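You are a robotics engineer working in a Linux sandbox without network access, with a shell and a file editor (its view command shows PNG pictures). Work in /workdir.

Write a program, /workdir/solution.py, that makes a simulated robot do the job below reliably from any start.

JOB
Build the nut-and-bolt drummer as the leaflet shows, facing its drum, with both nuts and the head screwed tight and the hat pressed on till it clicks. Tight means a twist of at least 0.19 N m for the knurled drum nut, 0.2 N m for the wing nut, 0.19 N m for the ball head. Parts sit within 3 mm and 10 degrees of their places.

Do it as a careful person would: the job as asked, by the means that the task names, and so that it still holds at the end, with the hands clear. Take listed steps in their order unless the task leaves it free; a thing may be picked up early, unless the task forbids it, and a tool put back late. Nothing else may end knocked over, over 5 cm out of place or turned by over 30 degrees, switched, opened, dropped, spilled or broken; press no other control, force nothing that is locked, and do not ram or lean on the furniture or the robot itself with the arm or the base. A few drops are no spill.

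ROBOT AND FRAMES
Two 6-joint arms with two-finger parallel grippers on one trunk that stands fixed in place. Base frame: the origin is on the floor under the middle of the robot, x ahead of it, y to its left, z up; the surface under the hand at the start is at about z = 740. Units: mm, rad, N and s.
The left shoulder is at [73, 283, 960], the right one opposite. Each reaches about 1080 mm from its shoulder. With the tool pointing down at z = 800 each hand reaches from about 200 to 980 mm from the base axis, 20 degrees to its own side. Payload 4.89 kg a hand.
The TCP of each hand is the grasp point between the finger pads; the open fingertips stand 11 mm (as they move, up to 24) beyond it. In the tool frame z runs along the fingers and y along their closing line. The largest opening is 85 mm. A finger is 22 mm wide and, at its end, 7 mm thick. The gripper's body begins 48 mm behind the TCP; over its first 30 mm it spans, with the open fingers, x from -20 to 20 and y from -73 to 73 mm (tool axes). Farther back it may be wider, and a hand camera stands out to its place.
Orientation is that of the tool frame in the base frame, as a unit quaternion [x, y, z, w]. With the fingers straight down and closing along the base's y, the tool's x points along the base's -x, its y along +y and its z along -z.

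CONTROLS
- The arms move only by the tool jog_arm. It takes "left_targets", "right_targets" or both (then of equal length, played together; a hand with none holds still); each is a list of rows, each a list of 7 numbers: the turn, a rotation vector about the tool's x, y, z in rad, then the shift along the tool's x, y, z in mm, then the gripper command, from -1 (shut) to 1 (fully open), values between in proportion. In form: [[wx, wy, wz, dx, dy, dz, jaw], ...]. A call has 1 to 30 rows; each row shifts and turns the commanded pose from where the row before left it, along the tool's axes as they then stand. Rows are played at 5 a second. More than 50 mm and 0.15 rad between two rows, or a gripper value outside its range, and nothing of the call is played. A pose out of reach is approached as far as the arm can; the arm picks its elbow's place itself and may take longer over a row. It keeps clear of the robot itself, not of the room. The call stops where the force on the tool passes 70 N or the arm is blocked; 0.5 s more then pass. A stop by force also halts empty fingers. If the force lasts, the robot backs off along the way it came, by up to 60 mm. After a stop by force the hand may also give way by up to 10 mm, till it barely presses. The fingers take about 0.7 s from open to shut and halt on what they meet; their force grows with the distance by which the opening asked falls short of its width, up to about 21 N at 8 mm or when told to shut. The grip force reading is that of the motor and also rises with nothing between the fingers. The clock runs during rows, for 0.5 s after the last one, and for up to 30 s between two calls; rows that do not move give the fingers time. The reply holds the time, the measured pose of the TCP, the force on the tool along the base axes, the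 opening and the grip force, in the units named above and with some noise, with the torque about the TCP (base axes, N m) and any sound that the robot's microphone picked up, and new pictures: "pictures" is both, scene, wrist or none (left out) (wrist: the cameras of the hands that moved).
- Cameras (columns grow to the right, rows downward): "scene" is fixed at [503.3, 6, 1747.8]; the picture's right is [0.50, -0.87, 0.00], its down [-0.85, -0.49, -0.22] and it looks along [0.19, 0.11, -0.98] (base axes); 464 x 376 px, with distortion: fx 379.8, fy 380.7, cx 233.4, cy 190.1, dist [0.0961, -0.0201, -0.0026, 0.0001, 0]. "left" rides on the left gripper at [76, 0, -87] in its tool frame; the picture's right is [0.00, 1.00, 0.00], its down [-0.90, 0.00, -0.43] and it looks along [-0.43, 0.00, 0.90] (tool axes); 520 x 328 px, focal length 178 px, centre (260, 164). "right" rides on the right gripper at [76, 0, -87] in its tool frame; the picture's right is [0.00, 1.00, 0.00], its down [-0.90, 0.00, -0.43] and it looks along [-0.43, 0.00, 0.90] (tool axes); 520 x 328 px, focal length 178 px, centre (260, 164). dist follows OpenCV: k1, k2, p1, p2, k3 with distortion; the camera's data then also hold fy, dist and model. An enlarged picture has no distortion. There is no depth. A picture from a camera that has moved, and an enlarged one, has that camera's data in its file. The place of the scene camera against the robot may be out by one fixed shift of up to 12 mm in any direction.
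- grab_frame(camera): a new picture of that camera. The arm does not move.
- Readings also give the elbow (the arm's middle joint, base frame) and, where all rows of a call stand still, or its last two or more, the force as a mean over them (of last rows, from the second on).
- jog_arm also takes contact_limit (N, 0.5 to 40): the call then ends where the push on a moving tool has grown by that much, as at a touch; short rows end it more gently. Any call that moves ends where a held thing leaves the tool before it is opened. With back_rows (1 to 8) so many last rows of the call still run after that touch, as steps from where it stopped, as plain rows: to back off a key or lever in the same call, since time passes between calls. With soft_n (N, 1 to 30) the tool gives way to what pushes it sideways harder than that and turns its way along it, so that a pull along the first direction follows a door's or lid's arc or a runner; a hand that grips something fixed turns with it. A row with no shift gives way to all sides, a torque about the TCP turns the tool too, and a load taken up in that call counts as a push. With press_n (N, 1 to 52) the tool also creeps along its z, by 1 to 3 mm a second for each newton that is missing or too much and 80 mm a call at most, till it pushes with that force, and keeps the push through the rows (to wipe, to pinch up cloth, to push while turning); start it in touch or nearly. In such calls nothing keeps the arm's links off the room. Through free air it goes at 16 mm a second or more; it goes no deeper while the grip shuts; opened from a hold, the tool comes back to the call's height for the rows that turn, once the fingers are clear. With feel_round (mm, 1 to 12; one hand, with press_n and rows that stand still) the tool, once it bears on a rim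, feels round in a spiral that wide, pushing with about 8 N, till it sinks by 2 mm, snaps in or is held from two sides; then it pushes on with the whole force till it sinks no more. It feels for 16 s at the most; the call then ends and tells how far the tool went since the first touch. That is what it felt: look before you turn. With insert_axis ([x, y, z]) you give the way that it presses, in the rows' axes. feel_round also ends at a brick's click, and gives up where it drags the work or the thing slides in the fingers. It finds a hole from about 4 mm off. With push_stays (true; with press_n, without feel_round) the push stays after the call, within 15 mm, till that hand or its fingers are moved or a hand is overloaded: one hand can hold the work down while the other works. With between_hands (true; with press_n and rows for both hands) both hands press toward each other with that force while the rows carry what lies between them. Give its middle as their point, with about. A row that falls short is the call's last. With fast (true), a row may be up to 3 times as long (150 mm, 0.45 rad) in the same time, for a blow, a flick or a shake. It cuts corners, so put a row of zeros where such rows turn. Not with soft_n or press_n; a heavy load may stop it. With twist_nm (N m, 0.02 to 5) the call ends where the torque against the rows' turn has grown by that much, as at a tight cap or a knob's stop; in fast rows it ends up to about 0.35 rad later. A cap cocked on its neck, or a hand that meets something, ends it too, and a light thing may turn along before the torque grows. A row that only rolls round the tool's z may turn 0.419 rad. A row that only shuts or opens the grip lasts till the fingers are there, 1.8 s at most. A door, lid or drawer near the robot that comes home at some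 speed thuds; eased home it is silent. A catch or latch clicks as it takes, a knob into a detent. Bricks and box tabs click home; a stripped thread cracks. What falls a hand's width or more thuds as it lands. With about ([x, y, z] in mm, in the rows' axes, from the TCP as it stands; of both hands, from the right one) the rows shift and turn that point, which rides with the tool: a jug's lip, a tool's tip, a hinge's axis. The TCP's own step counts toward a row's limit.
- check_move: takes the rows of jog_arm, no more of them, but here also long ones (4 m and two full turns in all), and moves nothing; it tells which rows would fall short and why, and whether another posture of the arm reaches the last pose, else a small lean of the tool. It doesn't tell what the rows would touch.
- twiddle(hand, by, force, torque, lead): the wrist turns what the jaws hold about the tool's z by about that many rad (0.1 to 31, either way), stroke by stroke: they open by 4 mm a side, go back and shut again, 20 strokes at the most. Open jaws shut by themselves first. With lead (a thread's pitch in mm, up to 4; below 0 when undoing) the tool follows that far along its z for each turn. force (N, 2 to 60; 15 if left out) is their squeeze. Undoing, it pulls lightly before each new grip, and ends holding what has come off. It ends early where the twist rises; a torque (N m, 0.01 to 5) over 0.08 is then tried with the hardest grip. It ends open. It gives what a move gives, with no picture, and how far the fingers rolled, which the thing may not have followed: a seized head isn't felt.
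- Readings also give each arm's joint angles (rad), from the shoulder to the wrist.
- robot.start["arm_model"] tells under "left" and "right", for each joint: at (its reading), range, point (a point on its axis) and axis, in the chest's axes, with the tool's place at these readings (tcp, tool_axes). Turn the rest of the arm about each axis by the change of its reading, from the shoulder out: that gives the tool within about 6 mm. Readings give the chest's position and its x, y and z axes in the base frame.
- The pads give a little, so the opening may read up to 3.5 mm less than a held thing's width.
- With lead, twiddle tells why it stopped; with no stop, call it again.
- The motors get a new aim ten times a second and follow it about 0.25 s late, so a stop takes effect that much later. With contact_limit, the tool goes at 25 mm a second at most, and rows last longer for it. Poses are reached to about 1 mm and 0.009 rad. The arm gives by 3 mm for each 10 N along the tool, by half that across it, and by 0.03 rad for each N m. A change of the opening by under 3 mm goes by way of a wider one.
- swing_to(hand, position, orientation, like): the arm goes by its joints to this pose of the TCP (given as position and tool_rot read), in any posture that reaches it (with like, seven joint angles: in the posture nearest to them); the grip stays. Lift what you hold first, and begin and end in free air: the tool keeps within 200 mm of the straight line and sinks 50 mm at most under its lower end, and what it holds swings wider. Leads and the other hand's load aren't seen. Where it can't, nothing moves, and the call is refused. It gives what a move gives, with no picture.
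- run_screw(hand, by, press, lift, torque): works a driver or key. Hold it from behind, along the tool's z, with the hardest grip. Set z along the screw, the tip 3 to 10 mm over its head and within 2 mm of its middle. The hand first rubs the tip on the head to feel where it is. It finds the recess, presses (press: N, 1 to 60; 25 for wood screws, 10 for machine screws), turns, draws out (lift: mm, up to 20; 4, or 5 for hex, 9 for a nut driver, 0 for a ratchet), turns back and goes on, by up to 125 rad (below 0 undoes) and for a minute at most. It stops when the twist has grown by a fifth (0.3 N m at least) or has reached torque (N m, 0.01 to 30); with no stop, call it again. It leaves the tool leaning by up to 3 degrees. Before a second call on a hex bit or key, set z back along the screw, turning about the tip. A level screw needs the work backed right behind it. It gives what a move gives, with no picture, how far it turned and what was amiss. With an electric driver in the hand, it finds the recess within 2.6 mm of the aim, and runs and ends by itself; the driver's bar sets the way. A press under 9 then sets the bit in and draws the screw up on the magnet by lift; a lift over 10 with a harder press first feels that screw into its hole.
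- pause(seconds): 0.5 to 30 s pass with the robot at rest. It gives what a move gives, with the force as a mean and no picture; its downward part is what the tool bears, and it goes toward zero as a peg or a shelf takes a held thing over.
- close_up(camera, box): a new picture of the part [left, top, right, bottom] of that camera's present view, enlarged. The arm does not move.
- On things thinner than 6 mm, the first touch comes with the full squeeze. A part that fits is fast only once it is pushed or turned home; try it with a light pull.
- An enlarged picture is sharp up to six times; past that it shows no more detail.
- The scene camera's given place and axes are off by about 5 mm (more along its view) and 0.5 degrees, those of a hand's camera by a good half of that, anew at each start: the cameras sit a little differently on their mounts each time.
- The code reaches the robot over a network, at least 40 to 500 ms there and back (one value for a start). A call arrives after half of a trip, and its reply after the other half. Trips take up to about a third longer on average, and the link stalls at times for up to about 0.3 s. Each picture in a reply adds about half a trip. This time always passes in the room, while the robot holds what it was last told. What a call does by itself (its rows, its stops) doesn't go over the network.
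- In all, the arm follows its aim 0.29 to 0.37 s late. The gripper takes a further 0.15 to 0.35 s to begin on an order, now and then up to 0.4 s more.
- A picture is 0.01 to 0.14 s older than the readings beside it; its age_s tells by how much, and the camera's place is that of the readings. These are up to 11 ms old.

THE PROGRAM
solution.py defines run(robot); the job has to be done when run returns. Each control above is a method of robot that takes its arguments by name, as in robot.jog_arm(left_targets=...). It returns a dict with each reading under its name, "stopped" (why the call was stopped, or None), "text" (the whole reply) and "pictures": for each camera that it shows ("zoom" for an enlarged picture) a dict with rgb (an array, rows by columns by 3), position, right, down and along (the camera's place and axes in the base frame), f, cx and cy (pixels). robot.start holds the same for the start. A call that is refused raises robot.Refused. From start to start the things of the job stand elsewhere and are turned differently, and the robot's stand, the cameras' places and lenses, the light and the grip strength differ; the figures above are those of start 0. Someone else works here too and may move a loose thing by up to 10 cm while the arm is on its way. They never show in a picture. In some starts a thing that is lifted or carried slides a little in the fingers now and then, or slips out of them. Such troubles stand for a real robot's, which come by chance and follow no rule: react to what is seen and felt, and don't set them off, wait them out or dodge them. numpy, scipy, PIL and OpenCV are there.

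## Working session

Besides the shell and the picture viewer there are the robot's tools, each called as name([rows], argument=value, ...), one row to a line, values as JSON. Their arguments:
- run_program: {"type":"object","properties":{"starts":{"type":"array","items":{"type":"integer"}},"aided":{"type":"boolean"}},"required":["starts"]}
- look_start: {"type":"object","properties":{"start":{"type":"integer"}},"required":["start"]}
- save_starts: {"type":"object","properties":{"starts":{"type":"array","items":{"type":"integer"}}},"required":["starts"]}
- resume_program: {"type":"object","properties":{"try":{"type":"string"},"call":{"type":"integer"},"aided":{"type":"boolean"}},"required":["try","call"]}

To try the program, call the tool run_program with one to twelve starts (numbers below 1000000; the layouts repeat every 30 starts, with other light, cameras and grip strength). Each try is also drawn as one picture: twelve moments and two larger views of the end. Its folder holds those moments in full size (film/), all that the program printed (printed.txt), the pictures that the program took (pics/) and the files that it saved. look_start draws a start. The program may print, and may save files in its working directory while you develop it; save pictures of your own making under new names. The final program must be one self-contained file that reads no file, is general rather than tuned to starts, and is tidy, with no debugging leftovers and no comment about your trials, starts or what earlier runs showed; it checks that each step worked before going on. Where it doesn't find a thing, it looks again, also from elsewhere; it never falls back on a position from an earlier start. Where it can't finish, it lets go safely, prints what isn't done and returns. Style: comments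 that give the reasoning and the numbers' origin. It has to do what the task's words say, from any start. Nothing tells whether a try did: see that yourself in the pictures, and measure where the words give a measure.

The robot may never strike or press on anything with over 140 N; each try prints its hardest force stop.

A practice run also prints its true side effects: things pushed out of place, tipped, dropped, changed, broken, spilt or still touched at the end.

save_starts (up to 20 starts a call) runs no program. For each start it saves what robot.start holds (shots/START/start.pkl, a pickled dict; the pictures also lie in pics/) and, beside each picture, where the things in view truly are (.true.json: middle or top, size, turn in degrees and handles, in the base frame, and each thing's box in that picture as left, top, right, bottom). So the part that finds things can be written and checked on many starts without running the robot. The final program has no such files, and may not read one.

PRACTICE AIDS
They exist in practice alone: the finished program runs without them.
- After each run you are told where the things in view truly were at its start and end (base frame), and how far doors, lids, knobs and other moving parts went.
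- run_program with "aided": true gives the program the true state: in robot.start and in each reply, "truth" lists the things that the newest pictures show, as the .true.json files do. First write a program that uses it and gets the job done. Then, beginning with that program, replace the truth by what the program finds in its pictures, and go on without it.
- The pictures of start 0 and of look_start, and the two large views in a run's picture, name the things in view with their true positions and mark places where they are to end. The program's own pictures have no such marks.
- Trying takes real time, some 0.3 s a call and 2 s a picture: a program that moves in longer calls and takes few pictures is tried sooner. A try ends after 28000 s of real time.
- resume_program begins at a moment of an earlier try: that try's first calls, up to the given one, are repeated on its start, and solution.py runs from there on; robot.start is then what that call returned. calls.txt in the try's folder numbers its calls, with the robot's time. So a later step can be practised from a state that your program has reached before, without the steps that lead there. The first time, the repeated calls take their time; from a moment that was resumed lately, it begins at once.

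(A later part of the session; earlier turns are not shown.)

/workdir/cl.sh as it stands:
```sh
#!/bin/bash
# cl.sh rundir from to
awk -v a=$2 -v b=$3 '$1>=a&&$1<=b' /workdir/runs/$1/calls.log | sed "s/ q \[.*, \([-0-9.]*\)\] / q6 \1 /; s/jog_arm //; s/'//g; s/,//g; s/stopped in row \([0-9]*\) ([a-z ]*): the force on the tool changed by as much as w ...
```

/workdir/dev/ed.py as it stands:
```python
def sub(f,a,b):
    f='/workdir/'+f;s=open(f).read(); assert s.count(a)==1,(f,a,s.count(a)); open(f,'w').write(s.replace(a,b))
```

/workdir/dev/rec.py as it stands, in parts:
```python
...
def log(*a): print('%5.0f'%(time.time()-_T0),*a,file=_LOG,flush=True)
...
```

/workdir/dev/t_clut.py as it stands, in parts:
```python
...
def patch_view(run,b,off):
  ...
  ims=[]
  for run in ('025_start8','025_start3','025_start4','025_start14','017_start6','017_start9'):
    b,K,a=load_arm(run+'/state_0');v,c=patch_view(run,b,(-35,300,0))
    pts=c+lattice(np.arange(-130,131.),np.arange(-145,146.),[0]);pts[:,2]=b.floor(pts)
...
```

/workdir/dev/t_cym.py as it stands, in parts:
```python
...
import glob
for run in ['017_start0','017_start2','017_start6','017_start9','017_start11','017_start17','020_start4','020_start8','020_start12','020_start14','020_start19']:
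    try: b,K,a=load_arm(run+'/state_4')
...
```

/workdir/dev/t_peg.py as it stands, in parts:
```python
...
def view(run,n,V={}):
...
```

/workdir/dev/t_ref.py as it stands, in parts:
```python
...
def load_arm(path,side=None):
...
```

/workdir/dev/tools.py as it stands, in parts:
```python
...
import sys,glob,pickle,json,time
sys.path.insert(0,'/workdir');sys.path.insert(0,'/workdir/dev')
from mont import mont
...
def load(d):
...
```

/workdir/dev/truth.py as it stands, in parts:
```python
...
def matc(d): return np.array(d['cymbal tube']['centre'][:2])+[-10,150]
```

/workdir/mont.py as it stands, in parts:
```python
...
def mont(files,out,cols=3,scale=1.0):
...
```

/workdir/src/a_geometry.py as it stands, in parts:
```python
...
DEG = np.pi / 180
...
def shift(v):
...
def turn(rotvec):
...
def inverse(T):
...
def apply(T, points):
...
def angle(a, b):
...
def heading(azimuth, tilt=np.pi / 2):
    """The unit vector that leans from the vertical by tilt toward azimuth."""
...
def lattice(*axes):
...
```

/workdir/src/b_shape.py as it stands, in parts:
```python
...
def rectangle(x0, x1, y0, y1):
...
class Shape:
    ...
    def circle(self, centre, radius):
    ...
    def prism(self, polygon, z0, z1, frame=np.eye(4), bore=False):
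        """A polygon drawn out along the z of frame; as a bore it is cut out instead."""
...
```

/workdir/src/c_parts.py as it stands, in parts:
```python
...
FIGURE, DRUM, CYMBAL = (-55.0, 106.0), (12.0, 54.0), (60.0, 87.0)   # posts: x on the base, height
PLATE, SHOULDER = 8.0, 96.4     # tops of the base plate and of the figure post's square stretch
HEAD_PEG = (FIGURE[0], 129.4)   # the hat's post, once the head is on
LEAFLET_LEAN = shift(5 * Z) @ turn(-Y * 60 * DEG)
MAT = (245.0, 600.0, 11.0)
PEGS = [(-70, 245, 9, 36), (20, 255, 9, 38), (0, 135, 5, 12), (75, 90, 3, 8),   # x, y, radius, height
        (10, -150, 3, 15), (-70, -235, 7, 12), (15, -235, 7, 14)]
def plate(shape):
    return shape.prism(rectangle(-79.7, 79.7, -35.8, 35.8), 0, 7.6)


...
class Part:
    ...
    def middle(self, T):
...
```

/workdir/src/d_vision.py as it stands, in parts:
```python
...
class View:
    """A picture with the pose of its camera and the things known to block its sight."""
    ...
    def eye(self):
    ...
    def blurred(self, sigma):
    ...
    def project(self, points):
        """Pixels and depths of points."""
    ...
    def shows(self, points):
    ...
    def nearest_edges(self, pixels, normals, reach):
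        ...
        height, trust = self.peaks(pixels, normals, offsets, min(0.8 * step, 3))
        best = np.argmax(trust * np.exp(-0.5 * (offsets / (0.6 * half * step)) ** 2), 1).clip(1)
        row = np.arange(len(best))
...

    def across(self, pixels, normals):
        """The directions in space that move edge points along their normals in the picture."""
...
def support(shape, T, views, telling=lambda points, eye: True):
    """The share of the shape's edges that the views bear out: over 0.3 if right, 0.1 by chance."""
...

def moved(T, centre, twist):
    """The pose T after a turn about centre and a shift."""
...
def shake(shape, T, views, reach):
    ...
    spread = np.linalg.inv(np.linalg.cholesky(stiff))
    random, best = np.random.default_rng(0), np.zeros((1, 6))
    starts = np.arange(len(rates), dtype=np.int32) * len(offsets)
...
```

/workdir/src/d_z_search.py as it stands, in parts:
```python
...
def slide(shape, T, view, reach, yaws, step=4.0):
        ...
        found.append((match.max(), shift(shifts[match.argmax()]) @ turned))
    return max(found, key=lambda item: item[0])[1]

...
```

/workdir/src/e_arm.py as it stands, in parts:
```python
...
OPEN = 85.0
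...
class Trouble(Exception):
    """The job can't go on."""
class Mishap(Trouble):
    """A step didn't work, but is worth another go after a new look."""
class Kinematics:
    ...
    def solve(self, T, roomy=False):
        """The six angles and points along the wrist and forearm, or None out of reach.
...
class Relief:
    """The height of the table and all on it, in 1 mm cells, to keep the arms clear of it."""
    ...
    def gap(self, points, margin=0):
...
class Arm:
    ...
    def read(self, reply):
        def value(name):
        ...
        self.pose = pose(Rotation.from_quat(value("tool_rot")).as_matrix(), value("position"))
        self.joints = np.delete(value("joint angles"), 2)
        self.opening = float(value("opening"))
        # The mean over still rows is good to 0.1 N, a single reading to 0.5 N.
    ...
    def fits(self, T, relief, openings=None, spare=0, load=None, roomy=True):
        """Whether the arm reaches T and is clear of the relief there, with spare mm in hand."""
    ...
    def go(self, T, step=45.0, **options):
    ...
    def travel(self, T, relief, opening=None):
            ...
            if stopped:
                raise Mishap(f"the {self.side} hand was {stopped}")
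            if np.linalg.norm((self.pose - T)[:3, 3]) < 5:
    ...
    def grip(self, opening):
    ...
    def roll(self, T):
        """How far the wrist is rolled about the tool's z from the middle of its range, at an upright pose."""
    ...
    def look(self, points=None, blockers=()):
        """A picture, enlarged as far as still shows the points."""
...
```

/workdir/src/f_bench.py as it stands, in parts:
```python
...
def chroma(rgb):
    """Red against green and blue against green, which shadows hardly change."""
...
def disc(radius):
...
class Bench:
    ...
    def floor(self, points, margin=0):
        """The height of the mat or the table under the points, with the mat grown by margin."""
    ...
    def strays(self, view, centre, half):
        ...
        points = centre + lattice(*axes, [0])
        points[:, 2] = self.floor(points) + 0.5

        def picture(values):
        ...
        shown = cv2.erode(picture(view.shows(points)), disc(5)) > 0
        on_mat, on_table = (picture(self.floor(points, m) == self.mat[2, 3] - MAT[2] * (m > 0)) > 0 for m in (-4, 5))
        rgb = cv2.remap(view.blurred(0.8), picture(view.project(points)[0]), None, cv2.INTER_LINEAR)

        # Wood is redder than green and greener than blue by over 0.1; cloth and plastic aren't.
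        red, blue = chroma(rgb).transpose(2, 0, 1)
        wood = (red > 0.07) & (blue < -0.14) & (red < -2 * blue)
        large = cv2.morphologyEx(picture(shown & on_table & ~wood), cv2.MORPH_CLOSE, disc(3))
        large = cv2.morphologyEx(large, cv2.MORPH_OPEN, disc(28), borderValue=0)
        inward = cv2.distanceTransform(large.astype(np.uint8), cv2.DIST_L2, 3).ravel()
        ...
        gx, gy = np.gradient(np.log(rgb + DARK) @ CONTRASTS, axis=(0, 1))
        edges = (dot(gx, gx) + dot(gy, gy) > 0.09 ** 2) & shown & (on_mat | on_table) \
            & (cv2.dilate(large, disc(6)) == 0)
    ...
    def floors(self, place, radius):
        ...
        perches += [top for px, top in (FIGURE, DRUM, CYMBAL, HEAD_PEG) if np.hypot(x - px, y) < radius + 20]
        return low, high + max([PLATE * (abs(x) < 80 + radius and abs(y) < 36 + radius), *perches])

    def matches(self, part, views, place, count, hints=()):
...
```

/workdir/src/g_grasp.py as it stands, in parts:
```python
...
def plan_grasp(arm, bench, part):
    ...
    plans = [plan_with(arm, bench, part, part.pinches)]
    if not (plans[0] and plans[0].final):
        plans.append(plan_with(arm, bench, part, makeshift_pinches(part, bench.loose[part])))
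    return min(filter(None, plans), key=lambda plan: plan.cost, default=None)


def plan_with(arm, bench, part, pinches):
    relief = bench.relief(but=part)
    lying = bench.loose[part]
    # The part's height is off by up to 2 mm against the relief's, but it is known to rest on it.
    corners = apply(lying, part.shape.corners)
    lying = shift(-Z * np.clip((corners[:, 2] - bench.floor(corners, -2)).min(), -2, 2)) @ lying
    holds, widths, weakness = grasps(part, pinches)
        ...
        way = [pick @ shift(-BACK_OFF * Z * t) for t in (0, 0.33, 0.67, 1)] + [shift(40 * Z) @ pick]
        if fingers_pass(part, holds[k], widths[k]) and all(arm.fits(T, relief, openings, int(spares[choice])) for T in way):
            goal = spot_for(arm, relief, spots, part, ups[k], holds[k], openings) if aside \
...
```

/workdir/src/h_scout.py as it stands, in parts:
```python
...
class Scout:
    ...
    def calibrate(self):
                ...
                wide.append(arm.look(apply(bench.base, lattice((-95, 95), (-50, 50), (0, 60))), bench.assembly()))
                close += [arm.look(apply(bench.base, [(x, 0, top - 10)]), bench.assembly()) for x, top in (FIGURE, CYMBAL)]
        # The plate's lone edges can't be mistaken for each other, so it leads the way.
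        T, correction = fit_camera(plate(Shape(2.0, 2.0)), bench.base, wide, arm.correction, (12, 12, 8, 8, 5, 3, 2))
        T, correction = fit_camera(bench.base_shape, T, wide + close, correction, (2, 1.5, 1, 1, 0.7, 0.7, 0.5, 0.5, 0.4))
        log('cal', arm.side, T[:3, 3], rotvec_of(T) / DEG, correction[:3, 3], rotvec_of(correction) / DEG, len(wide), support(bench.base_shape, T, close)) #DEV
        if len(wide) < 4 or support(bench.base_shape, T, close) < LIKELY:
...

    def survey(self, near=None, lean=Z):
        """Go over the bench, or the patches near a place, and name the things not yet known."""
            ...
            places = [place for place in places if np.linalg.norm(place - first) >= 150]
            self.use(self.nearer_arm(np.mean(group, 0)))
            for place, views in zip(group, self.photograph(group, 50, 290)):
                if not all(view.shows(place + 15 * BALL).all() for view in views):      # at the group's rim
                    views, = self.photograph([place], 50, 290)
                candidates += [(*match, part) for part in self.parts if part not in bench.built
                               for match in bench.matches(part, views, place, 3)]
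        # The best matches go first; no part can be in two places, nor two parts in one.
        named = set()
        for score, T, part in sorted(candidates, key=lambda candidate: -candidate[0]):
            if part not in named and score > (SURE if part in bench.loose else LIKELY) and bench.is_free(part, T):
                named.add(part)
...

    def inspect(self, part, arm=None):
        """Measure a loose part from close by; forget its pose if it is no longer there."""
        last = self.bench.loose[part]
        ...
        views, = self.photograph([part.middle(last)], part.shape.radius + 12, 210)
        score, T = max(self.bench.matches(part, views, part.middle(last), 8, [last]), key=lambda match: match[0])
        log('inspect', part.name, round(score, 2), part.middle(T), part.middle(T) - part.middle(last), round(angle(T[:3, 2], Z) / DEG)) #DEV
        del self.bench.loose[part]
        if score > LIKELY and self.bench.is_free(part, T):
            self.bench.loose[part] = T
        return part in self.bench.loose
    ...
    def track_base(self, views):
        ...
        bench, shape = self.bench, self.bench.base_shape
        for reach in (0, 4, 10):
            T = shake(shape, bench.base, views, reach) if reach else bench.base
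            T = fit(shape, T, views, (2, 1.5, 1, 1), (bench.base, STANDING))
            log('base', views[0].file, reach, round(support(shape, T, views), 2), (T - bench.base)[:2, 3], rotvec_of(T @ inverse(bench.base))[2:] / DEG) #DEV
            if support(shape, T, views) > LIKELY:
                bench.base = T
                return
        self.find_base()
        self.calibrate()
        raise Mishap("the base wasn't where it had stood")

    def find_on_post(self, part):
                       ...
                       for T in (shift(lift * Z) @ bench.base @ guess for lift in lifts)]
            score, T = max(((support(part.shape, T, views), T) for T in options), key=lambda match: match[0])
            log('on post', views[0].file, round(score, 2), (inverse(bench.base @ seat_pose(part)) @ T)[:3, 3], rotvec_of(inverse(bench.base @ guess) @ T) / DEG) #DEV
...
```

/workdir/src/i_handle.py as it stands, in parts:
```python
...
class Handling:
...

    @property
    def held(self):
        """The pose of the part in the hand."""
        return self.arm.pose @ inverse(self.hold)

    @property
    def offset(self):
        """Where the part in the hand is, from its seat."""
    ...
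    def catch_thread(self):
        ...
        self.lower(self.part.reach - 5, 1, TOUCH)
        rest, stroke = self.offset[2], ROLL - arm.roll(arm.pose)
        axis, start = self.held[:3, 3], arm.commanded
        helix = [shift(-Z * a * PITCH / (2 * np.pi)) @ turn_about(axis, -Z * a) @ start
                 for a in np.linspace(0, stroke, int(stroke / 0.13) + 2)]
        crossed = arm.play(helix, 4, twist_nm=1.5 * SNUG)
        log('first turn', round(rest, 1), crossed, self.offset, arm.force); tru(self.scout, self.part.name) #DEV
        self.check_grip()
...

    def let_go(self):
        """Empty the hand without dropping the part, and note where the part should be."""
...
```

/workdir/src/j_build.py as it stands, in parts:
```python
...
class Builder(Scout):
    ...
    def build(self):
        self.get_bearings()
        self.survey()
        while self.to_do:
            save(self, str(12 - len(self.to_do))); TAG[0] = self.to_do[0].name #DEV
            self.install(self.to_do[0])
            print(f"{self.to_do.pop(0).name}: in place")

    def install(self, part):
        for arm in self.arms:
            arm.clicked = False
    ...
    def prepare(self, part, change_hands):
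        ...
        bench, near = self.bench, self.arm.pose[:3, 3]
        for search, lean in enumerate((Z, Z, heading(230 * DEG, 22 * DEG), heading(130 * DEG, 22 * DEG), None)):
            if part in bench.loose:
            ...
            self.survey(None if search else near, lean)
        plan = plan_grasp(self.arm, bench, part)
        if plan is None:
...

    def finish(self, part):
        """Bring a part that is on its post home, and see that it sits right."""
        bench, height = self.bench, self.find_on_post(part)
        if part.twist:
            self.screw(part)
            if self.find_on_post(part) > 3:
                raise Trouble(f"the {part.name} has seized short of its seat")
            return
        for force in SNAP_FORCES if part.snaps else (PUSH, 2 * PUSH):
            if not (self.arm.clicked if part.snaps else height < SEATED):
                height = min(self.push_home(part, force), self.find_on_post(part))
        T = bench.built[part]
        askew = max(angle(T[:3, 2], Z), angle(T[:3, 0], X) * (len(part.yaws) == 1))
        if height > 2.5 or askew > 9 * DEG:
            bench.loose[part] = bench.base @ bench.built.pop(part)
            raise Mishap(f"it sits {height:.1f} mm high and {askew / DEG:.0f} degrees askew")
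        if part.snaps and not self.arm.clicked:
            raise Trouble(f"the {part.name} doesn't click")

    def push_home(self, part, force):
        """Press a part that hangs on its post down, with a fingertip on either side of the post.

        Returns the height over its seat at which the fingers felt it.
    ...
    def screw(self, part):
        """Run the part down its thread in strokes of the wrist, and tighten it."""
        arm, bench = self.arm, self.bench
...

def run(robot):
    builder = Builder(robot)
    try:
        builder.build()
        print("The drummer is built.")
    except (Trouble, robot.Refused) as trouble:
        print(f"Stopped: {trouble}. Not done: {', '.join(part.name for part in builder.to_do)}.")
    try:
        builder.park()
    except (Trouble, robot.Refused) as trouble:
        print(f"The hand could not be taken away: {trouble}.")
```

View /tmp/m.png

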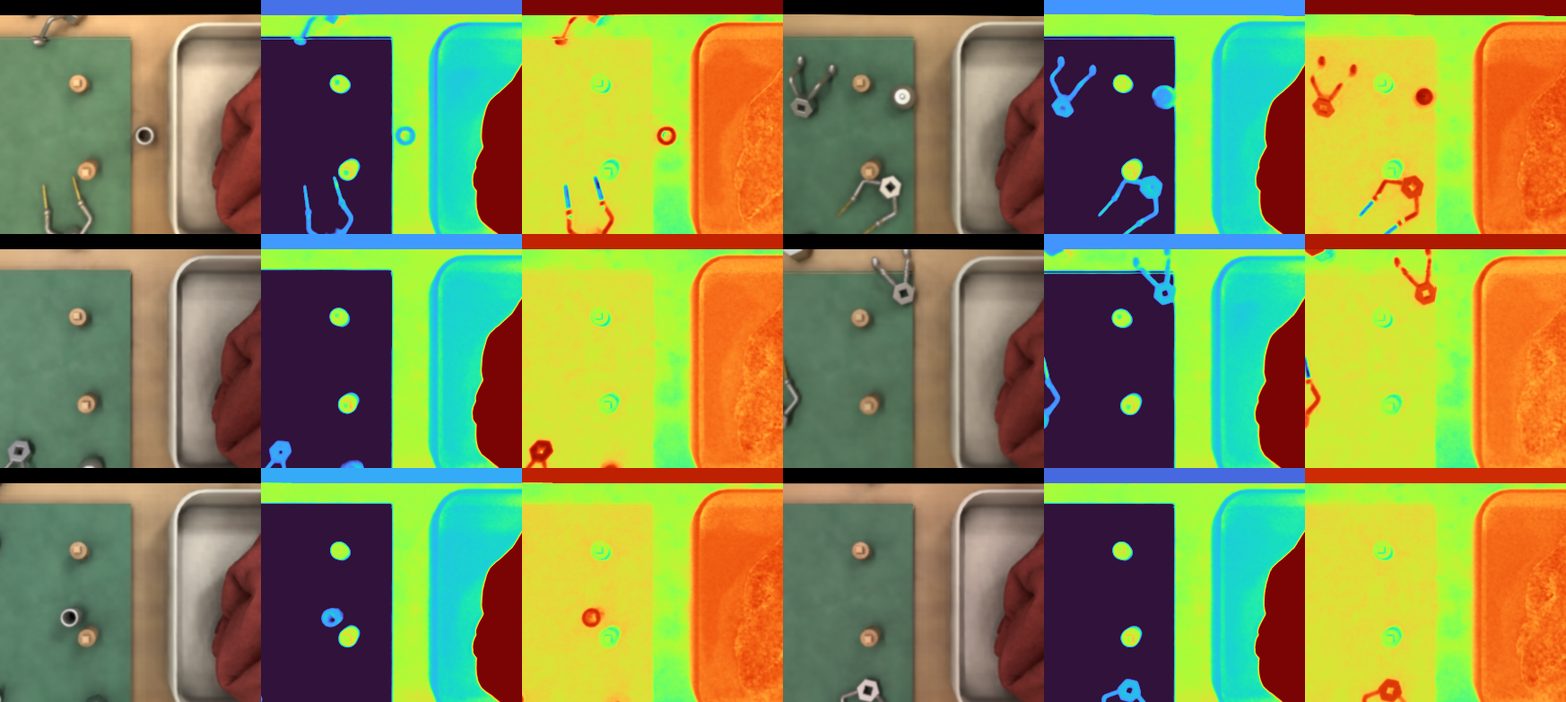

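```bash
cd /workdir && python3 - <<'E'
import sys; sys.path.insert(0,'dev')
from ed import sub
sub('src/f_bench.py','''        on_mat, on_table = (picture(self.floor(points, m) == self.mat[2, 3] - MAT[2] * (m > 0)) > 0 for m in (-4, 5))
''','''        on_mat, at_mat, near_mat = (picture(self.floor(points, m) == self.mat[2, 3]) > 0 for m in (-4, 5, 25))
''')
sub('src/f_bench.py','''        # Wood is redder than green and greener than blue by over 0.1; cloth and plastic aren't.
        red, blue = chroma(rgb).transpose(2, 0, 1)
        wood = (red > 0.07) & (blue < -0.14) & (red < -2 * blue)
        large = cv2.morphologyEx(picture(shown & on_table & ~wood), cv2.MORPH_CLOSE, disc(3))
''','''        # The strip round the mat shows the wood's hue in this light. Its grain is up
        # to 0.07 off that; white plastic, the next most like it, is 0.2 off.
        hues, strip = chroma(rgb), shown & near_mat & ~at_mat
        wood = np.linalg.norm(hues - np.median(hues[strip], 0), axis=2) < 0.11 if strip.any() else shown
        large = cv2.morphologyEx(picture(shown & ~at_mat & ~wood), cv2.MORPH_CLOSE, disc(3))
''')
sub('src/f_bench.py','(on_mat | on_table)','(on_mat | ~at_mat)')
E
cat > /tmp/a.py <<'E'
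import sys; sys.path.insert(0,'/workdir/dev')
from t_clut import *
ims=[]
for run in ('025_start8','025_start3','025_start4','025_start12','025_start14','025_start19','017_start0','017_start2','017_start6','017_start9','017_start11','017_start17'):
    b,K,a=load_arm(run+'/state_0');b.clutter={};L=b.loose;b.loose={};pl=[]
    for y in (300,100,-100,-300):
        for x in (-205,-35,135):
            v,c=patch_view(run,b,(x,y,0));pl+=b.strays(v,c,np.array([85,100]))
    b.loose=L;print(run,len(pl),len(L))
    h=b.relief().heights;c=(b.mat[:2,3]-Relief.CORNER).astype(int)
    im=cv2.applyColorMap(((h-738)*2).clip(0,255).astype(np.uint8),cv2.COLORMAP_TURBO)[...,::-1].copy()
    for p in pl: cv2.circle(im,tuple(int(x) for x in (p[:2]-Relief.CORNER)[::-1]),12,(255,255,255),2)
    im=im[c[0]-300:c[0]+300,c[1]-475:c[1]+475][::-1,::-1]
    ims.append(cv2.resize(im,(390,246),interpolation=cv2.INTER_AREA))
mont(ims,'/tmp/m.png',4,1)
E
python3 /tmp/a.py; ./cl.sh 025_start4 219 226
```

```text
025_start8 22 11
025_start3 21 11
025_start4 16 12
025_start12 20 12
025_start14 15 11
025_start19 22 12
017_start0 17 12
017_start2 19 12
017_start6 18 12
017_start9 22 12
017_start11 16 11
017_start17 18 12
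220 t 306.0 l 8 {cl: 4.0} p [721.2 -103.7 779.5] o 54.1 0.0 F [-0.1 -0.7 -0.3] M [-0.03 0.02 0.0] q6 0.513 
221 t 307.4 l 1  p [721.1 -104.2 779.8] o 43.9 28.6 F [0.4 -2.4 0.0] M [-0.05 -0.04 0.02] q6 0.513 
222 t 308.7 l 8 {cl: 10.0} p [721.1 -104.0 783.3] o 43.9 28.5 F [-0.2 -1.5 1.8] M [-0.05 0.01 0.0] q6 0.511 TOUCH3
223 t 310.1 l 3 {cl: 10.0} p [720.3 -104.6 781.9] o 43.9 28.6 F [3.2 1.1 -0.5] M [-0.01 -0.02 -0.01] q6 0.506 
224 t 311.9 l 1  p [719.9 -104.8 781.8] o 53.5 0.1 F [-0.3 -0.1 0.5] M [-0.01 0.01 0.03] q6 0.506 
225 t 313.3 l 3  p [719.3 -104.5 805.5] o 53.5 0.1 F [-1.3 0.0 -0.1] M [0.0 0.0 0.01] q6 0.506 
226 t 315.8 l 1  p [719.4 -104.4 805.4] o 85.2 0.1 F [0.7 0.3 0.4] M [-0.03 -0.01 -0.01] q6 0.506 
```

View /tmp/m.png

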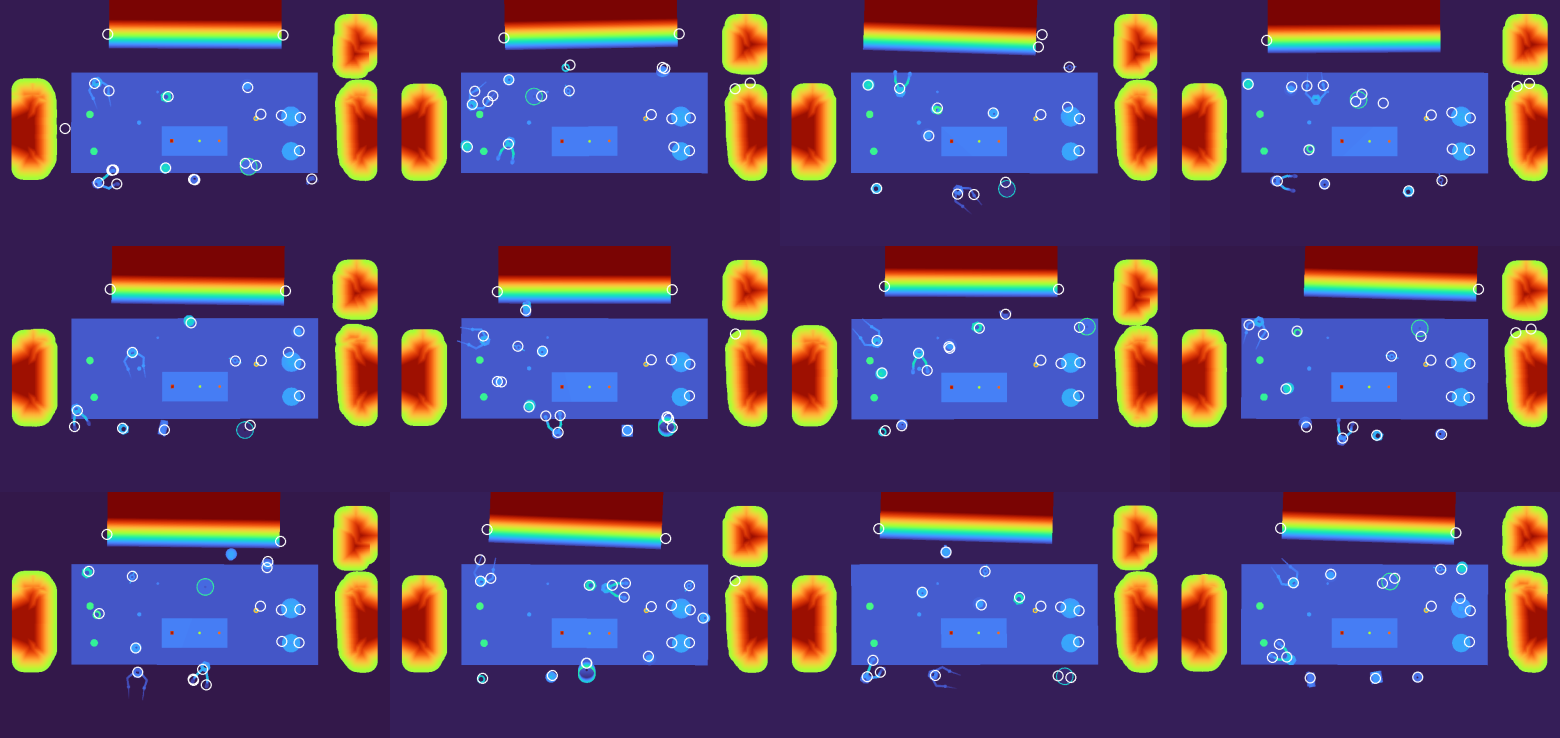

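save_starts(starts=[30,31,32,33,34,35,36,37,38,39,40,41,42,43,44,45,46,47,48,49])

```text
shots/30: start.pkl, pics/000_scene.true.json, pics/000_right.true.json, pics/000_left.true.json
shots/31: start.pkl, pics/000_scene.true.json, pics/000_right.true.json, pics/000_left.true.json
shots/32: start.pkl, pics/000_scene.true.json, pics/000_right.true.json, pics/000_left.true.json
shots/33: start.pkl, pics/000_scene.true.json, pics/000_right.true.json, pics/000_left.true.json
shots/34: start.pkl, pics/000_scene.true.json, pics/000_right.true.json, pics/000_left.true.json
shots/35: start.pkl, pics/000_scene.true.json, pics/000_right.true.json, pics/000_left.true.json
shots/36: start.pkl, pics/000_scene.true.json, pics/000_right.true.json, pics/000_left.true.json
shots/37: start.pkl, pics/000_scene.true.json, pics/000_right.true.json, pics/000_left.true.json
shots/38: start.pkl, pics/000_scene.true.json, pics/000_right.true.json, pics/000_left.true.json
shots/39: start.pkl, pics/000_scene.true.json, pics/000_right.true.json, pics/000_left.true.json
shots/40: start.pkl, pics/000_scene.true.json, pics/000_right.true.json, pics/000_left.true.json
shots/41: start.pkl, pics/000_scene.true.json, pics/000_right.true.json, pics/000_left.true.json
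shots/42: start.pkl, pics/000_scene.true.json, pics/000_right.true.json, pics/000_left.true.json
shots/43: start.pkl, pics/000_scene.true.json, pics/000_right.true.json, pics/000_left.true.json
shots/44: start.pkl, pics/000_scene.true.json, pics/000_right.true.json, pics/000_left.true.json
shots/45: start.pkl, pics/000_scene.true.json, pics/000_right.true.json, pics/000_left.true.json
shots/46: start.pkl, pics/000_scene.true.json, pics/000_right.true.json, pics/000_left.true.json
shots/47: start.pkl, pics/000_scene.true.json, pics/000_right.true.json, pics/000_left.true.json
shots/48: start.pkl, pics/000_scene.true.json, pics/000_right.true.json, pics/000_left.true.json
shots/49: start.pkl, pics/000_scene.true.json, pics/000_right.true.json, pics/000_left.true.json
```

```bash
cd /workdir && cat dev/truth.py | head -30; cat > /tmp/a.py <<'E'
import sys; sys.path.insert(0,'/workdir/dev')
from t_ref import *
R=[]
for s in list(range(20))+list(range(30,50)):
    st=pickle.load(open(f'/workdir/shots/{s}/start.pkl','rb'));c=matc(s%30)
    for side in ('left','right'):
        v=View(st['pictures'][side],np.zeros(3),np.eye(4),[])
        pts=np.array([c[0],c[1],751])+lattice(np.arange(-110,111,10),np.arange(-290,291,10),[0]);px=v.project(pts)[0]
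        px=px[v.shows(pts)&(px[:,1]<170)].round().astype(int)
        if len(px)>150:
            rgb=v.blurred(1)[px[:,1],px[:,0]];R.append([s,*np.median(chroma(rgb),0),np.median(rgb[:,1])])
R=np.array(R);print(len(R));print(np.percentile(R[:,1:],[0,10,50,90,100],axis=0));print(R[np.argsort(-R[:,2])[:4]])
E
python3 /tmp/a.py
```

```text
import json,numpy as np
def truth(i):
    d={}
    for c in ('scene','left','right'):
        for t in json.load(open(f'/workdir/shots/{i%30}/pics/000_{c}.true.json'))['things']:
            d[t['name']]=t
    return d
def matc(d): return np.array(d['cymbal tube']['centre'][:2])+[-10,150]Traceback (most recent call last):
  File "/tmp/a.py", line 5, in <module>
    st=pickle.load(open(f'/workdir/shots/{s}/start.pkl','rb'));c=matc(s%30)
                                                                 ~~~~^^^^^^
  File "/workdir/dev/truth.py", line 8, in matc
    def matc(d): return np.array(d['cymbal tube']['centre'][:2])+[-10,150]
                                 ~^^^^^^^^^^^^^^^
TypeError: 'int' object is not subscriptable
```

```bash
cd /workdir && sed -i 's/matc(s%30)/matc(truth(s))/' /tmp/a.py && python3 /tmp/a.py
```

```text
68
[[ -0.409  -0.293 104.079]
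 [ -0.332  -0.267 111.087]
 [ -0.295  -0.221 127.296]
 [ -0.254  -0.182 150.834]
 [ -0.227  -0.152 173.185]]
[[ 17.     -0.409  -0.152 141.295]
 [ 38.     -0.37   -0.161 132.605]
 [  9.     -0.327  -0.161 143.355]
 [ 49.     -0.335  -0.162 135.798]]
```

```bash
cd /workdir && cat > dev/strokes.py <<'E'
import glob,sys,re
for f in sorted(glob.glob(f'/workdir/runs/{sys.argv[1]}_*/log.txt')):
    print(f.split('/')[3]);o=[]
    for l in open(f):
        w=l.split()
        if w[1:2]==['stroke']: o.append(f"{w[2]}{'*' if w[4]=='True' else ''}@{w[3]}")
        elif w[1:2]==['base'] and o:
            v=float(re.findall(r'\[([^\]]*)\]',l)[-1])
            if abs(v)>.7: o.append(f'(base {v})')
        elif w[1:2]==['SAVED'] and o: print('   ',len(o),' '.join(o[-8:]));o=[]
E
python3 dev/strokes.py 025
```

```text
025_start12
    9 5.59@3.19 5.61@2.3 5.6@1.41 5.6@0.52 5.59@-0.37 0.65*@-0.48 0.43*@-0.55 0.03*@-0.55
    13 3.13@2.09 3.14@1.59 3.14@1.09 3.15@0.59 3.13@0.09 2.7*@-0.34 0.39*@-0.4 0.07*@-0.41
    6 5.59@1.66 5.6@0.77 5.61@-0.12 4.51*@-0.84 0.39*@-0.9 0.04*@-0.91
025_start14
    9 5.6@3.28 5.6@2.39 5.6@1.5 5.6@0.61 5.6@-0.28 0.11*@-0.3 0.76*@-0.42 0.13*@-0.44
    13 3.15@1.94 3.13@1.44 3.15@0.94 3.13@0.44 3.15@-0.06 1.17*@-0.25 0.37*@-0.31 0.16*@-0.33
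    6 5.6@2.28 5.61@1.39 5.6@0.5 4.56*@-0.23 0.24*@-0.26 0.2*@-0.3
025_start19
    10 5.6@1.85 5.6@0.96 5.6@0.07 5.6@-0.82 (base -0.74) 0.16*@-0.85 0.3*@-0.89 0.33*@-0.95
    13 3.15@1.65 3.14@1.15 3.14@0.65 3.13@0.15 3.16@-0.35 2.66*@-0.77 0.45*@-0.85 0.02*@-0.85
    6 5.6@1.92 5.59@1.03 5.61@0.13 4.49*@-0.58 0.33*@-0.63 0.03*@-0.64
025_start3
    9 5.6@3.79 5.61@2.9 5.6@2.01 5.6@1.12 5.58@0.23 0.06*@0.22 0.36*@0.16 0.07*@0.15
    14 3.14@1.65 3.16@1.14 3.14@0.64 3.15@0.14 2.76*@-0.3 0.38*@-0.36 (base -0.79) 0.05*@-0.36
    6 5.61@2.43 5.6@1.54 5.61@0.65 4.48*@-0.06 0.32*@-0.12 0.04*@-0.12
025_start4
    8 5.61@4.57 5.59@3.68 5.6@2.79 5.61@1.9 5.59@1.01 5.54*@0.13 0.22*@0.09 0.09*@0.08
    14 3.15@1.84 3.13@1.34 3.14@0.84 3.14@0.34 3.14@-0.16 2.73*@-0.6 0.35*@-0.65 0.06*@-0.66
    6 5.61@2.65 5.6@1.76 5.59@0.87 4.67*@0.13 0.29*@0.08 0.04*@0.08
025_start8
    11 5.6@1.92 (base -0.73) 5.61@1.02 5.6@0.13 0.08*@0.12 0.39*@0.06 (base -1.77) 0.14*@0.04
    17 3.13@-0.15 2.78*@-0.59 0.47*@-0.66 (base -1.0) (base -4.77) (base -4.85) 0.26*@-0.71 (base -0.96)
    6 5.6@2.14 5.59@1.25 5.6@0.36 4.4*@-0.34 0.36*@-0.39 0.03*@-0.4
```

```bash
cd /workdir && cat > dev/scores.py <<'E'
import glob,sys,re,collections
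import numpy as np
N='drum skin knurl tube cymbal wing stool legs spring arms head hat'.split()
D=collections.defaultdict(list)
for f in sorted(sum((glob.glob(f'/workdir/runs/{a}_*/log.txt') for a in sys.argv[1:]),[])):
    k=None
    for l in open(f):
        w=l.split()
        if w[1:2]==['SAVED'] and w[2]!='end': k=N[int(w[2])]
        elif k is None: continue
        elif w[1:3]==['on','post']:
            D[k,'post'].append(float(w[4]));b=re.findall(r'\[([^\]]*)\]',l);D[k,'z'].append(float(b[0].split()[2]));D[k,'tilt'].append(np.hypot(*map(float,b[1].split()[:2])))
        elif w[1:3]==['last','look']: D[k,'last'].append(float(w[4]))
        elif w[1:2]==['inspect']: D[k,'insp'].append(float(re.search(r' (0\.\d+) \[',l)[1]))
        elif w[1:2]==['held']: D[k,'held'].append(max(map(float,re.findall(r'\[([^\]]*)\]',l)[0].split())))
        elif w[1:2]==['base'] and 'png' in l: D[k,'base'].append(float(w[4]))
        elif w[1:2]==['peck']: D[k,'peck'].append(1)
for k in N: print('%-7s'%k,*('%s %s~%.2f |'%(t,'/'.join('%.2f'%x for x in sorted(D[k,t])[:2]),np.median(D[k,t])) for t in ('insp','last','held','post','base') if D[k,t]),'z %.1f..%.1f tilt %.1f'%(min(D[k,'z']),max(D[k,'z']),max(D[k,'tilt'])),'pecks',len(D[k,'peck']))
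E
python3 dev/scores.py 017 025 | sed 's/0\././g'
```

```text
drum    insp .01/.54~.61 | last .03/.63~.74 | held .66/.67~.73 | post .60/.61~.75 | base .45/.48~.56 | z -.7...8 tilt .3 pecks 12
skin    insp .70/.70~.77 | last .75/.77~.81 | held .44/.47~.66 | post .61/.67~.84 | base .44/.44~.54 | z -.8...4 tilt .4 pecks 13
knurl   insp .00/.00~.42 | last .01/.01~.47 | held .41/.43~.46 | post .46/.46~.49 | base .08/.11~.52 | z -.9..5.8 tilt 2.0 pecks 0
tube    insp .45/.47~.59 | last .59/.60~.67 | held .50/.54~.65 | post .57/.61~.67 | base .41/.42~.55 | z -.9...5 tilt .2 pecks 12
cymbal  insp .64/.65~.73 | last .74/.74~.79 | held .43/.46~.68 | post .66/.67~.80 | base .44/.44~.53 | z -.5...7 tilt 1.6 pecks 12
wing    insp .30/.30~.44 | last .34/.40~.52 | held .39/.46~.55 | post .32/.36~.56 | base .13/.15~.52 | z -.8..5.8 tilt 1.2 pecks 0
stool   insp .40/.42~.46 | last .43/.44~.57 | held .37/.38~.63 | post .46/.47~.52 | base .28/.30~.37 | z -.7...5 tilt .7 pecks 22
legs    insp .01/.36~.41 | last .35/.37~.46 | held .37/.38~.49 | post .11/.11~.46 | base .37/.39~.54 | z -.9..53.6 tilt 6.8 pecks 23
spring  insp .30/.30~.39 | last .34/.34~.49 | held .30/.32~.53 | post .43/.45~.46 | base .29/.32~.45 | z -1.2..2.6 tilt 1.1 pecks 35
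arms    insp .34/.37~.39 | last .34/.37~.42 | held .36/.39~.46 | post .38/.38~.41 | base .35/.36~.47 | z -.8...5 tilt 5.9 pecks 25
head    insp .01/.30~.54 | last .59/.60~.68 | held .39/.49~.61 | post .50/.54~.62 | base .36/.37~.48 | z -.9..3.5 tilt .6 pecks 0
hat     insp .34/.43~.55 | last .44/.63~.65 | held .32/.33~.56 | post .58/.60~.63 | base .31/.35~.48 | z -.2..1.2 tilt .5 pecks 0
```

```bash
cd /workdir && python3 - <<'E'
import sys; sys.path.insert(0,'dev')
from ed import sub
# strays on the plate
sub('src/f_bench.py','''        points[:, 2] = self.floor(points) + 0.5
''','''        on_plate = (abs(apply(inverse(self.base), points)[:, :2]) < np.subtract(PLATE_HALF, 4)).all(1)
        points[:, 2] = self.floor(points) + PLATE * on_plate + 0.5
''')
sub('src/f_bench.py','''        return low, high + max([PLATE * (abs(x) < 80 + radius and abs(y) < 36 + radius), *perches])
''','''        return low, high + max([PLATE * (np.abs([x, y]) < np.add(PLATE_HALF, radius)).all(), *perches])
''')
sub('src/c_parts.py','''    return shape.prism(rectangle(-79.7, 79.7, -35.8, 35.8), 0, 7.6)
''','''    return shape.prism(rectangle(-1, 1, -1, 1) * PLATE_HALF, 0, 7.6)    # its rounded edges look 0.4 mm lower
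''')
sub('src/c_parts.py','''HEAD_PEG =''','''PLATE_HALF = (79.7, 35.8)       # half its length and width
HEAD_PEG =''')
sub('src/c_parts.py','''LEAFLET_LEAN = shift(5 * Z) @ turn(-Y * 60 * DEG)
MAT = (245.0, 600.0, 11.0)
''','''LEAFLET_LEAN = shift(5 * Z) @ turn(-Y * 60 * DEG)
MAT = (245.0, 600.0, 11.0)      # depth, width, thickness
''')
sub('src/e_arm.py','''        self.joints = np.delete(value("joint angles"), 2)
''','')
sub('src/i_handle.py','''        rest, stroke = self.offset[2], ROLL - arm.roll(arm.pose)
        axis, start = self.held[:3, 3], arm.commanded
''','''        axis, start, stroke = self.held[:3, 3], arm.commanded, ROLL - arm.roll(arm.pose)
''')
sub('src/i_handle.py',"round(rest, 1), ","")

# planner
sub('src/g_grasp.py','''    if not (plans[0] and plans[0].final):
        plans.append(plan_with(arm, bench, part, makeshift_pinches(part, bench.loose[part])))
''','''    if not (plans[0] and plans[0].final) and (pinches := makeshift_pinches(part, bench.loose[part])):
        plans.append(plan_with(arm, bench, part, pinches))
''')
sub('src/g_grasp.py','''def plan_with(arm, bench, part, pinches):
''','''def plan_with(arm, bench, part, pinches):
    """The cheapest plan that uses one of these pinches and is clear at both ends, or None.

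    Costs only rank the choices: a deep, upright hold is about 0.5, a set-down on the way adds 3.
    """
''')
s=open('src/g_grasp.py').read();i=s.index('        if fingers_pass(part, holds[k], widths[k]) and');
s=s[:i]+'''        if not (fingers_pass(part, holds[k], widths[k])
                and all(arm.fits(T, relief, openings, int(spares[choice])) for T in way)):
            continue
        goal = spot_for(arm, relief, spots, part, ups[k], holds[k], openings) if aside \\
            else seat_for(arm, bench, relief, part, holds[k], openings)
        if goal is not None:
            # At full stretch the arm can't come in over things, so the other one should rather do it.
            stretched = not all(arm.kinematics.solve(shift(110 * Z) @ T, roomy=True) for T in (pick, goal @ holds[k]))
            return Plan(total[aside, k, choice] + stretched, holds[k], *openings, scrapes[choice] > 0, goal, not aside)
        failures[aside] += 1
    return None
'''
open('src/g_grasp.py','w').write(s)

# scout
sub('src/h_scout.py','''                close += [arm.look(apply(bench.base, [(x, 0, top - 10)]), bench.assembly()) for x, top in (FIGURE, CYMBAL)]
''','''                close += [arm.look(apply(bench.base, [(x, 0, top - 10)]), bench.assembly())
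                          for x, top in (FIGURE, CYMBAL)]
''')
sub('src/h_scout.py','''wide + close, correction, (2, 1.5''','''wide + close, correction,
                                   (2, 1.5''')
sub('src/h_scout.py','''def survey(self, near=None, lean=Z):''','''def survey(self, near=None, lean=Z, least=LIKELY):''')
sub('src/h_scout.py','''            self.use(self.nearer_arm(np.mean(group, 0)))
            for place, views in zip(group, self.photograph(group, 50, 290)):
                if not all(view.shows(place + 15 * BALL).all() for view in views):      # at the group's rim
                    views, = self.photograph([place], 50, 290)
                candidates += [(*match, part) for part in self.parts if part not in bench.built
                               for match in bench.matches(part, views, place, 3)]
''','''            with suppress(Mishap):      # a place out of reach must not keep the others from being named
                candidates += self.candidates(group)
''')
sub('src/h_scout.py','''else LIKELY) and bench.is_free''','''else least) and bench.is_free''')
sub('src/h_scout.py','''    def inspect(self, part, arm=None):
''','''    def candidates(self, group):
        """(score, pose, part) for all that might lie at some places close together."""
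        self.use(self.nearer_arm(np.mean(group, 0)))
        for place, views in zip(group, self.photograph(group, 50, 290)):
            if not all(view.shows(place + 15 * BALL).all() for view in views):      # at the group's rim
                views, = self.photograph([place], 50, 290)
            yield from ((*match, part) for part in self.parts if part not in self.bench.built
                        for match in self.bench.matches(part, views, place, 3))

    def inspect(self, part, arm=None, least=LIKELY):
''')
sub('src/h_scout.py','''        if score > LIKELY and self.bench.is_free(part, T):
''','''        if score > least and self.bench.is_free(part, T):
''')
sub('src/h_scout.py','''        for reach in (0, 4, 10):
''','''        matches = []
        for reach in (0, 4, 10):
''')
sub('src/h_scout.py','''            if support(shape, T, views) > LIKELY:
                bench.base = T
                return
        self.find_base()
        self.calibrate()
        raise Mishap("the base wasn't where it had stood")
''','''            matches.append((support(shape, T, views), T))
            if matches[-1][0] > LIKELY:
                break
        score, T = best(matches)
        if score < FAINT:
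            self.find_base()
            self.calibrate()
            raise Mishap("the base wasn't where it had stood")
        bench.base = T
''')
sub('src/h_scout.py','''max(self.bench.matches(part, views, part.middle(last), 8, [last]), key=lambda match: match[0])''','''best(self.bench.matches(part, views, part.middle(last), 8, [last]))''')
sub('src/h_scout.py','''max(((support(part.shape, T, views), T) for T in options), key=lambda match: match[0])''','''best((support(part.shape, T, views), T) for T in options)''')
sub('src/d_z_search.py','''max(found, key=lambda item: item[0])[1]''','''best(found)[1]''')
sub('src/d_vision.py','''def moved(T, centre, twist):''','''def best(matches):
    """Of pairs (score, pose), the one with the highest score."""
    return max(matches, key=lambda match: match[0])


def moved(T, centre, twist):''')
s=open('src/d_vision.py').read()
a,b=s.index('        best = np.argmax(trust'),s.index('    def across')
import re
s=s[:a]+re.sub(r'\bbest\b','top',s[a:b])+s[b:]
a=s.index('    random, best = ');s=s[:a]+re.sub(r'\bbest\b','leaders',s[a:])
open('src/d_vision.py','w').write(s)

# builder
sub('src/j_build.py','''        self.get_bearings()
        self.survey()
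''','''        self.get_bearings()
        for _ in range(2):      # a part that was overlooked could be knocked by the hands
            if len(self.bench.loose) < len(self.parts):
                self.survey()
''')
sub('src/j_build.py','''            self.install(self.to_do[0])
            print(f"{self.to_do.pop(0).name}: in place")

    def install(self, part):
''','''            findings = self.install(self.to_do[0])
            print(f"{self.to_do.pop(0).name}: in place ({findings})")

    def install(self, part):
        """Put one part in its place, and return what shows that it is there."""
''')
s=open('src/j_build.py').read()
a,b=s.index('        for search, lean in enumerate('),s.index('        plan = plan_grasp(self.arm, bench, part)')
s=s[:a]+'''        least = LIKELY
        # The search starts nearby, then covers the bench: from above, and aslant from either side.
        for search, lean in enumerate((Z, Z, heading(230 * DEG, 22 * DEG), heading(130 * DEG, 22 * DEG), None)):
            if part in bench.loose:
                near = part.middle(bench.loose[part])
                plans = [(plan.cost + (-1 if change_hands else 0.5) * (arm is not self.arm), arm.side, arm)
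                         for arm in self.arms if (plan := plan_grasp(arm, bench, part))]
                if self.inspect(part, min(plans)[2] if plans else None, least):
                    break
            if lean is None:
                raise Trouble(f"the {part.name} is nowhere to be seen")
            if search == 2:     # it may have been taken for another part, or lie in poor light
                bench.loose.clear()
                least = (LIKELY + FAINT) / 2
            self.survey(None if search else near, lean, least)
'''+s[b:]
a,b=s.index('    def finish(self, part):'),s.index('    def push_home')
s=s[:a]+'''    def finish(self, part):
        """Bring a part that is on its post home, see that it sits right, and return the findings."""
        bench, height = self.bench, self.find_on_post(part)
        if part.twist:
            twist, height = self.screw(part), self.find_on_post(part)
            if height > 3:
                raise Trouble(f"the {part.name} has seized {height:.1f} mm short of its seat")
            return f"{height:+.1f} mm from its seat, tight at {twist:.2f} N m"
        for force in SNAP_FORCES if part.snaps else (PUSH, 2 * PUSH):
            if not (self.arm.clicked if part.snaps else height < SEATED):
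                height = min(self.push_home(part, force), self.find_on_post(part))
        T = bench.built[part]
        askew = max(angle(T[:3, 2], Z), angle(T[:3, 0], X) * (len(part.yaws) == 1))
        findings = f"{height:+.1f} mm from its seat, {askew / DEG:.0f} degrees askew"
        if height > 2.5 or askew > 9 * DEG:     # the job's limits, less the error of the measurement
            bench.loose[part] = bench.base @ bench.built.pop(part)
            raise Mishap(f"it sits {findings}")
        if part.snaps and not self.arm.clicked:
            raise Trouble(f"the {part.name} doesn't click")
        return findings + ", clicked" * part.snaps

'''+s[b:]
a=s.index('def run(robot):')
s=s[:a]+'''def run(robot):
    builder = Builder(robot)
    try:
        builder.build()
        print("The drummer is built.")
    except Exception as trouble:    # whatever ended the work, the hand is still to be taken away
        print(f"Stopped: {trouble}. Not done: {', '.join(part.name for part in builder.to_do)}.")
    try:
        builder.park()
    except Trouble as trouble:
        print(f"The hand could not be taken away: {trouble}.")
'''
open('src/j_build.py','w').write(s)
sub('src/j_build.py','''in strokes of the wrist, and tighten it."""''','''in strokes of the wrist, tighten it and return the twist it bore."""''')
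sub('src/j_build.py','''as well
                return
''','''as well
                return part.twist + extra
''')

# let_go
s=open('src/i_handle.py').read()
a=s.index('    def let_go(self):')
s=s[:a]+'''    def put_aside(self):
        """Set the part down the way up that it lay: on a free spot, where it came from, or right below."""
        arm, bench, part, relief = self.arm, self.bench, self.part, self.bench.relief()
        spot = spot_for(arm, relief, free_spots(bench, relief, part, self.lying), part, self.lying[2, :3],
                        self.plan.hold, (self.plan.width, self.plan.opening))
        for goal in (spot, self.lying):
            if goal is not None and self.in_hand:
                with suppress(Mishap):
                    return self.set_down(goal)
        if self.in_hand:
            arm.go(shift(-Z * (relief.gap(apply(self.held, part.cloud)) + 3)) @ arm.commanded, 4, contact_limit=TOUCH)
            bench.loose[part] = self.held

    def let_go(self):
        """Empty the hand without dropping the part, and note where the part should be."""
        arm, bench, part = self.arm, self.bench, self.part
        if arm.load is not None:
            if np.hypot(*self.offset[:2]) < 5 and (self.offset[2] < part.reach or not self.in_hand):
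                T = inverse(bench.base) @ self.held
                bench.built[part] = seat_pose(part, np.arctan2(T[1, 0], T[0, 0])) \\
                    @ shift(Z * min(self.offset[2], part.reach) * bool(part.twist))
            else:
                self.put_aside()
        if arm.aim != OPEN:
            arm.grip(self.plan.opening)
            arm.load = None
            arm.go(arm.commanded @ shift(-BACK_OFF * Z), 8, rest=0)
'''
open('src/i_handle.py','w').write(s)
sub('src/i_handle.py','''    @property
    def offset(self):''','''    @property
    def in_hand(self):
        """Whether something still keeps the fingers apart."""
        return self.arm.opening > self.arm.aim + 3

    @property
    def offset(self):''')
sub('src/e_arm.py','''raise Mishap(f"the {self.side} hand was {stopped}")''','''raise Mishap(f"the {self.side} hand was {stopped.split(';')[0]}")''')
E
python3 dev/lint.py; ./build.sh; grep -B1 -A2 "held thing left" runs/025_start3/calls.log | cut -c1-140 | sed 's/ q \[.*//'; ./lg.sh 025_start3 "hover|base|held [0-9]" | sed -n '/SAVED 11/,$p' | cut -c1-150
```

```text
unused ['run']
2284 lines
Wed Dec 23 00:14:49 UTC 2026
705 t 1053.4 jog_arm r 8 {'contact_limit': 10.0} p [646.5, 110.0, 800.6] o 23.2 37.4 F [-0.7, 0.2, 0.0] M [-0.01, 0.01, 0.01]
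706 t 1055.6 jog_arm r 22  p [647.1, 102.3, 935.5] o 14.9 0.0 F [0.2, 0.6, 0.2] M [-0.04, 0.04, 0.02]
707 t 1057.1 jog_arm r 1  p [646.6, 102.7, 935.4] o 34.7 0.1 F [-1.3, -0.2, 0.1] M [0.0, 0.01, 0.0]
708 t 1058.5 jog_arm r 3  p [652.3, 99.4, 960.1] o 34.7 0.2 F [-0.3, -0.8, 0.3] M [-0.01, 0.02, 0.02]
--
1072 t 1662.3 jog_arm r 8 {'contact_limit': 10.0} p [825.9, -260.2, 793.6] o 18.8 32.4 F [-0.6, -0.1, -0.1] M [0.02, 0.0, -0.04]
1073 t 1667.2 jog_arm r 21  p [606.0, 69.8, 826.1] o 8.8 0.1 F [0.4, 0.7, 0.4] M [-0.03, -0.04, 0.02]
1074 t 1668.7 jog_arm r 1  p [606.0, 69.6, 826.0] o 28.7 0.0 F [0.5, -0.6, 0.5] M [-0.02, 0.01, -0.02]
1075 t 1670.3 jog_arm r 4  p [593.6, 69.6, 847.5] o 28.7 0.1 F [-0.3, 0.5, -0.6] M [-0.02, -0.02, -0.03]
 2589 SAVED 11 1060
 2621 inspect hat 0.34 [ 819.79 -260.54 755. ] [ 0.85 -0.12 -0.36] 37
 2624 plan right 4.73 18.6 28.6 final False lean 10 30 tip [-5.8 3.35 7.93] goal [610.23 69.64 750.87]
 2636 last look 1131 0.44 [ 0.14 0.45 -0.04]
 2673 MISHAP hat the right hand was STOP
 2785 inspect hat 0.62 [605.2 73.22 757.96] [-0.35 -0.24 -0.36] 0
 2785 plan left 0.96 18.6 28.6 final True lean 0 0 tip [0. 0. 3.03] goal [647.35 -15.14 874.12]
 2796 last look 1174 0.65 [0.01 0.19 0.23]
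 2860 press 15 [ 0.43 -0.37 0.8 ] [-3. -2.3 10.5] True
 2892 on post 1196 0.63 [ 0.14 -0.23 0.89] [ 0.03 -0.18 -0.45]
 2894 {hat, [648, -15, 882], yaw: -91, tilt: 0, [874, 889]}
 2894 BUILT
 2894 SAVED end 1140
```

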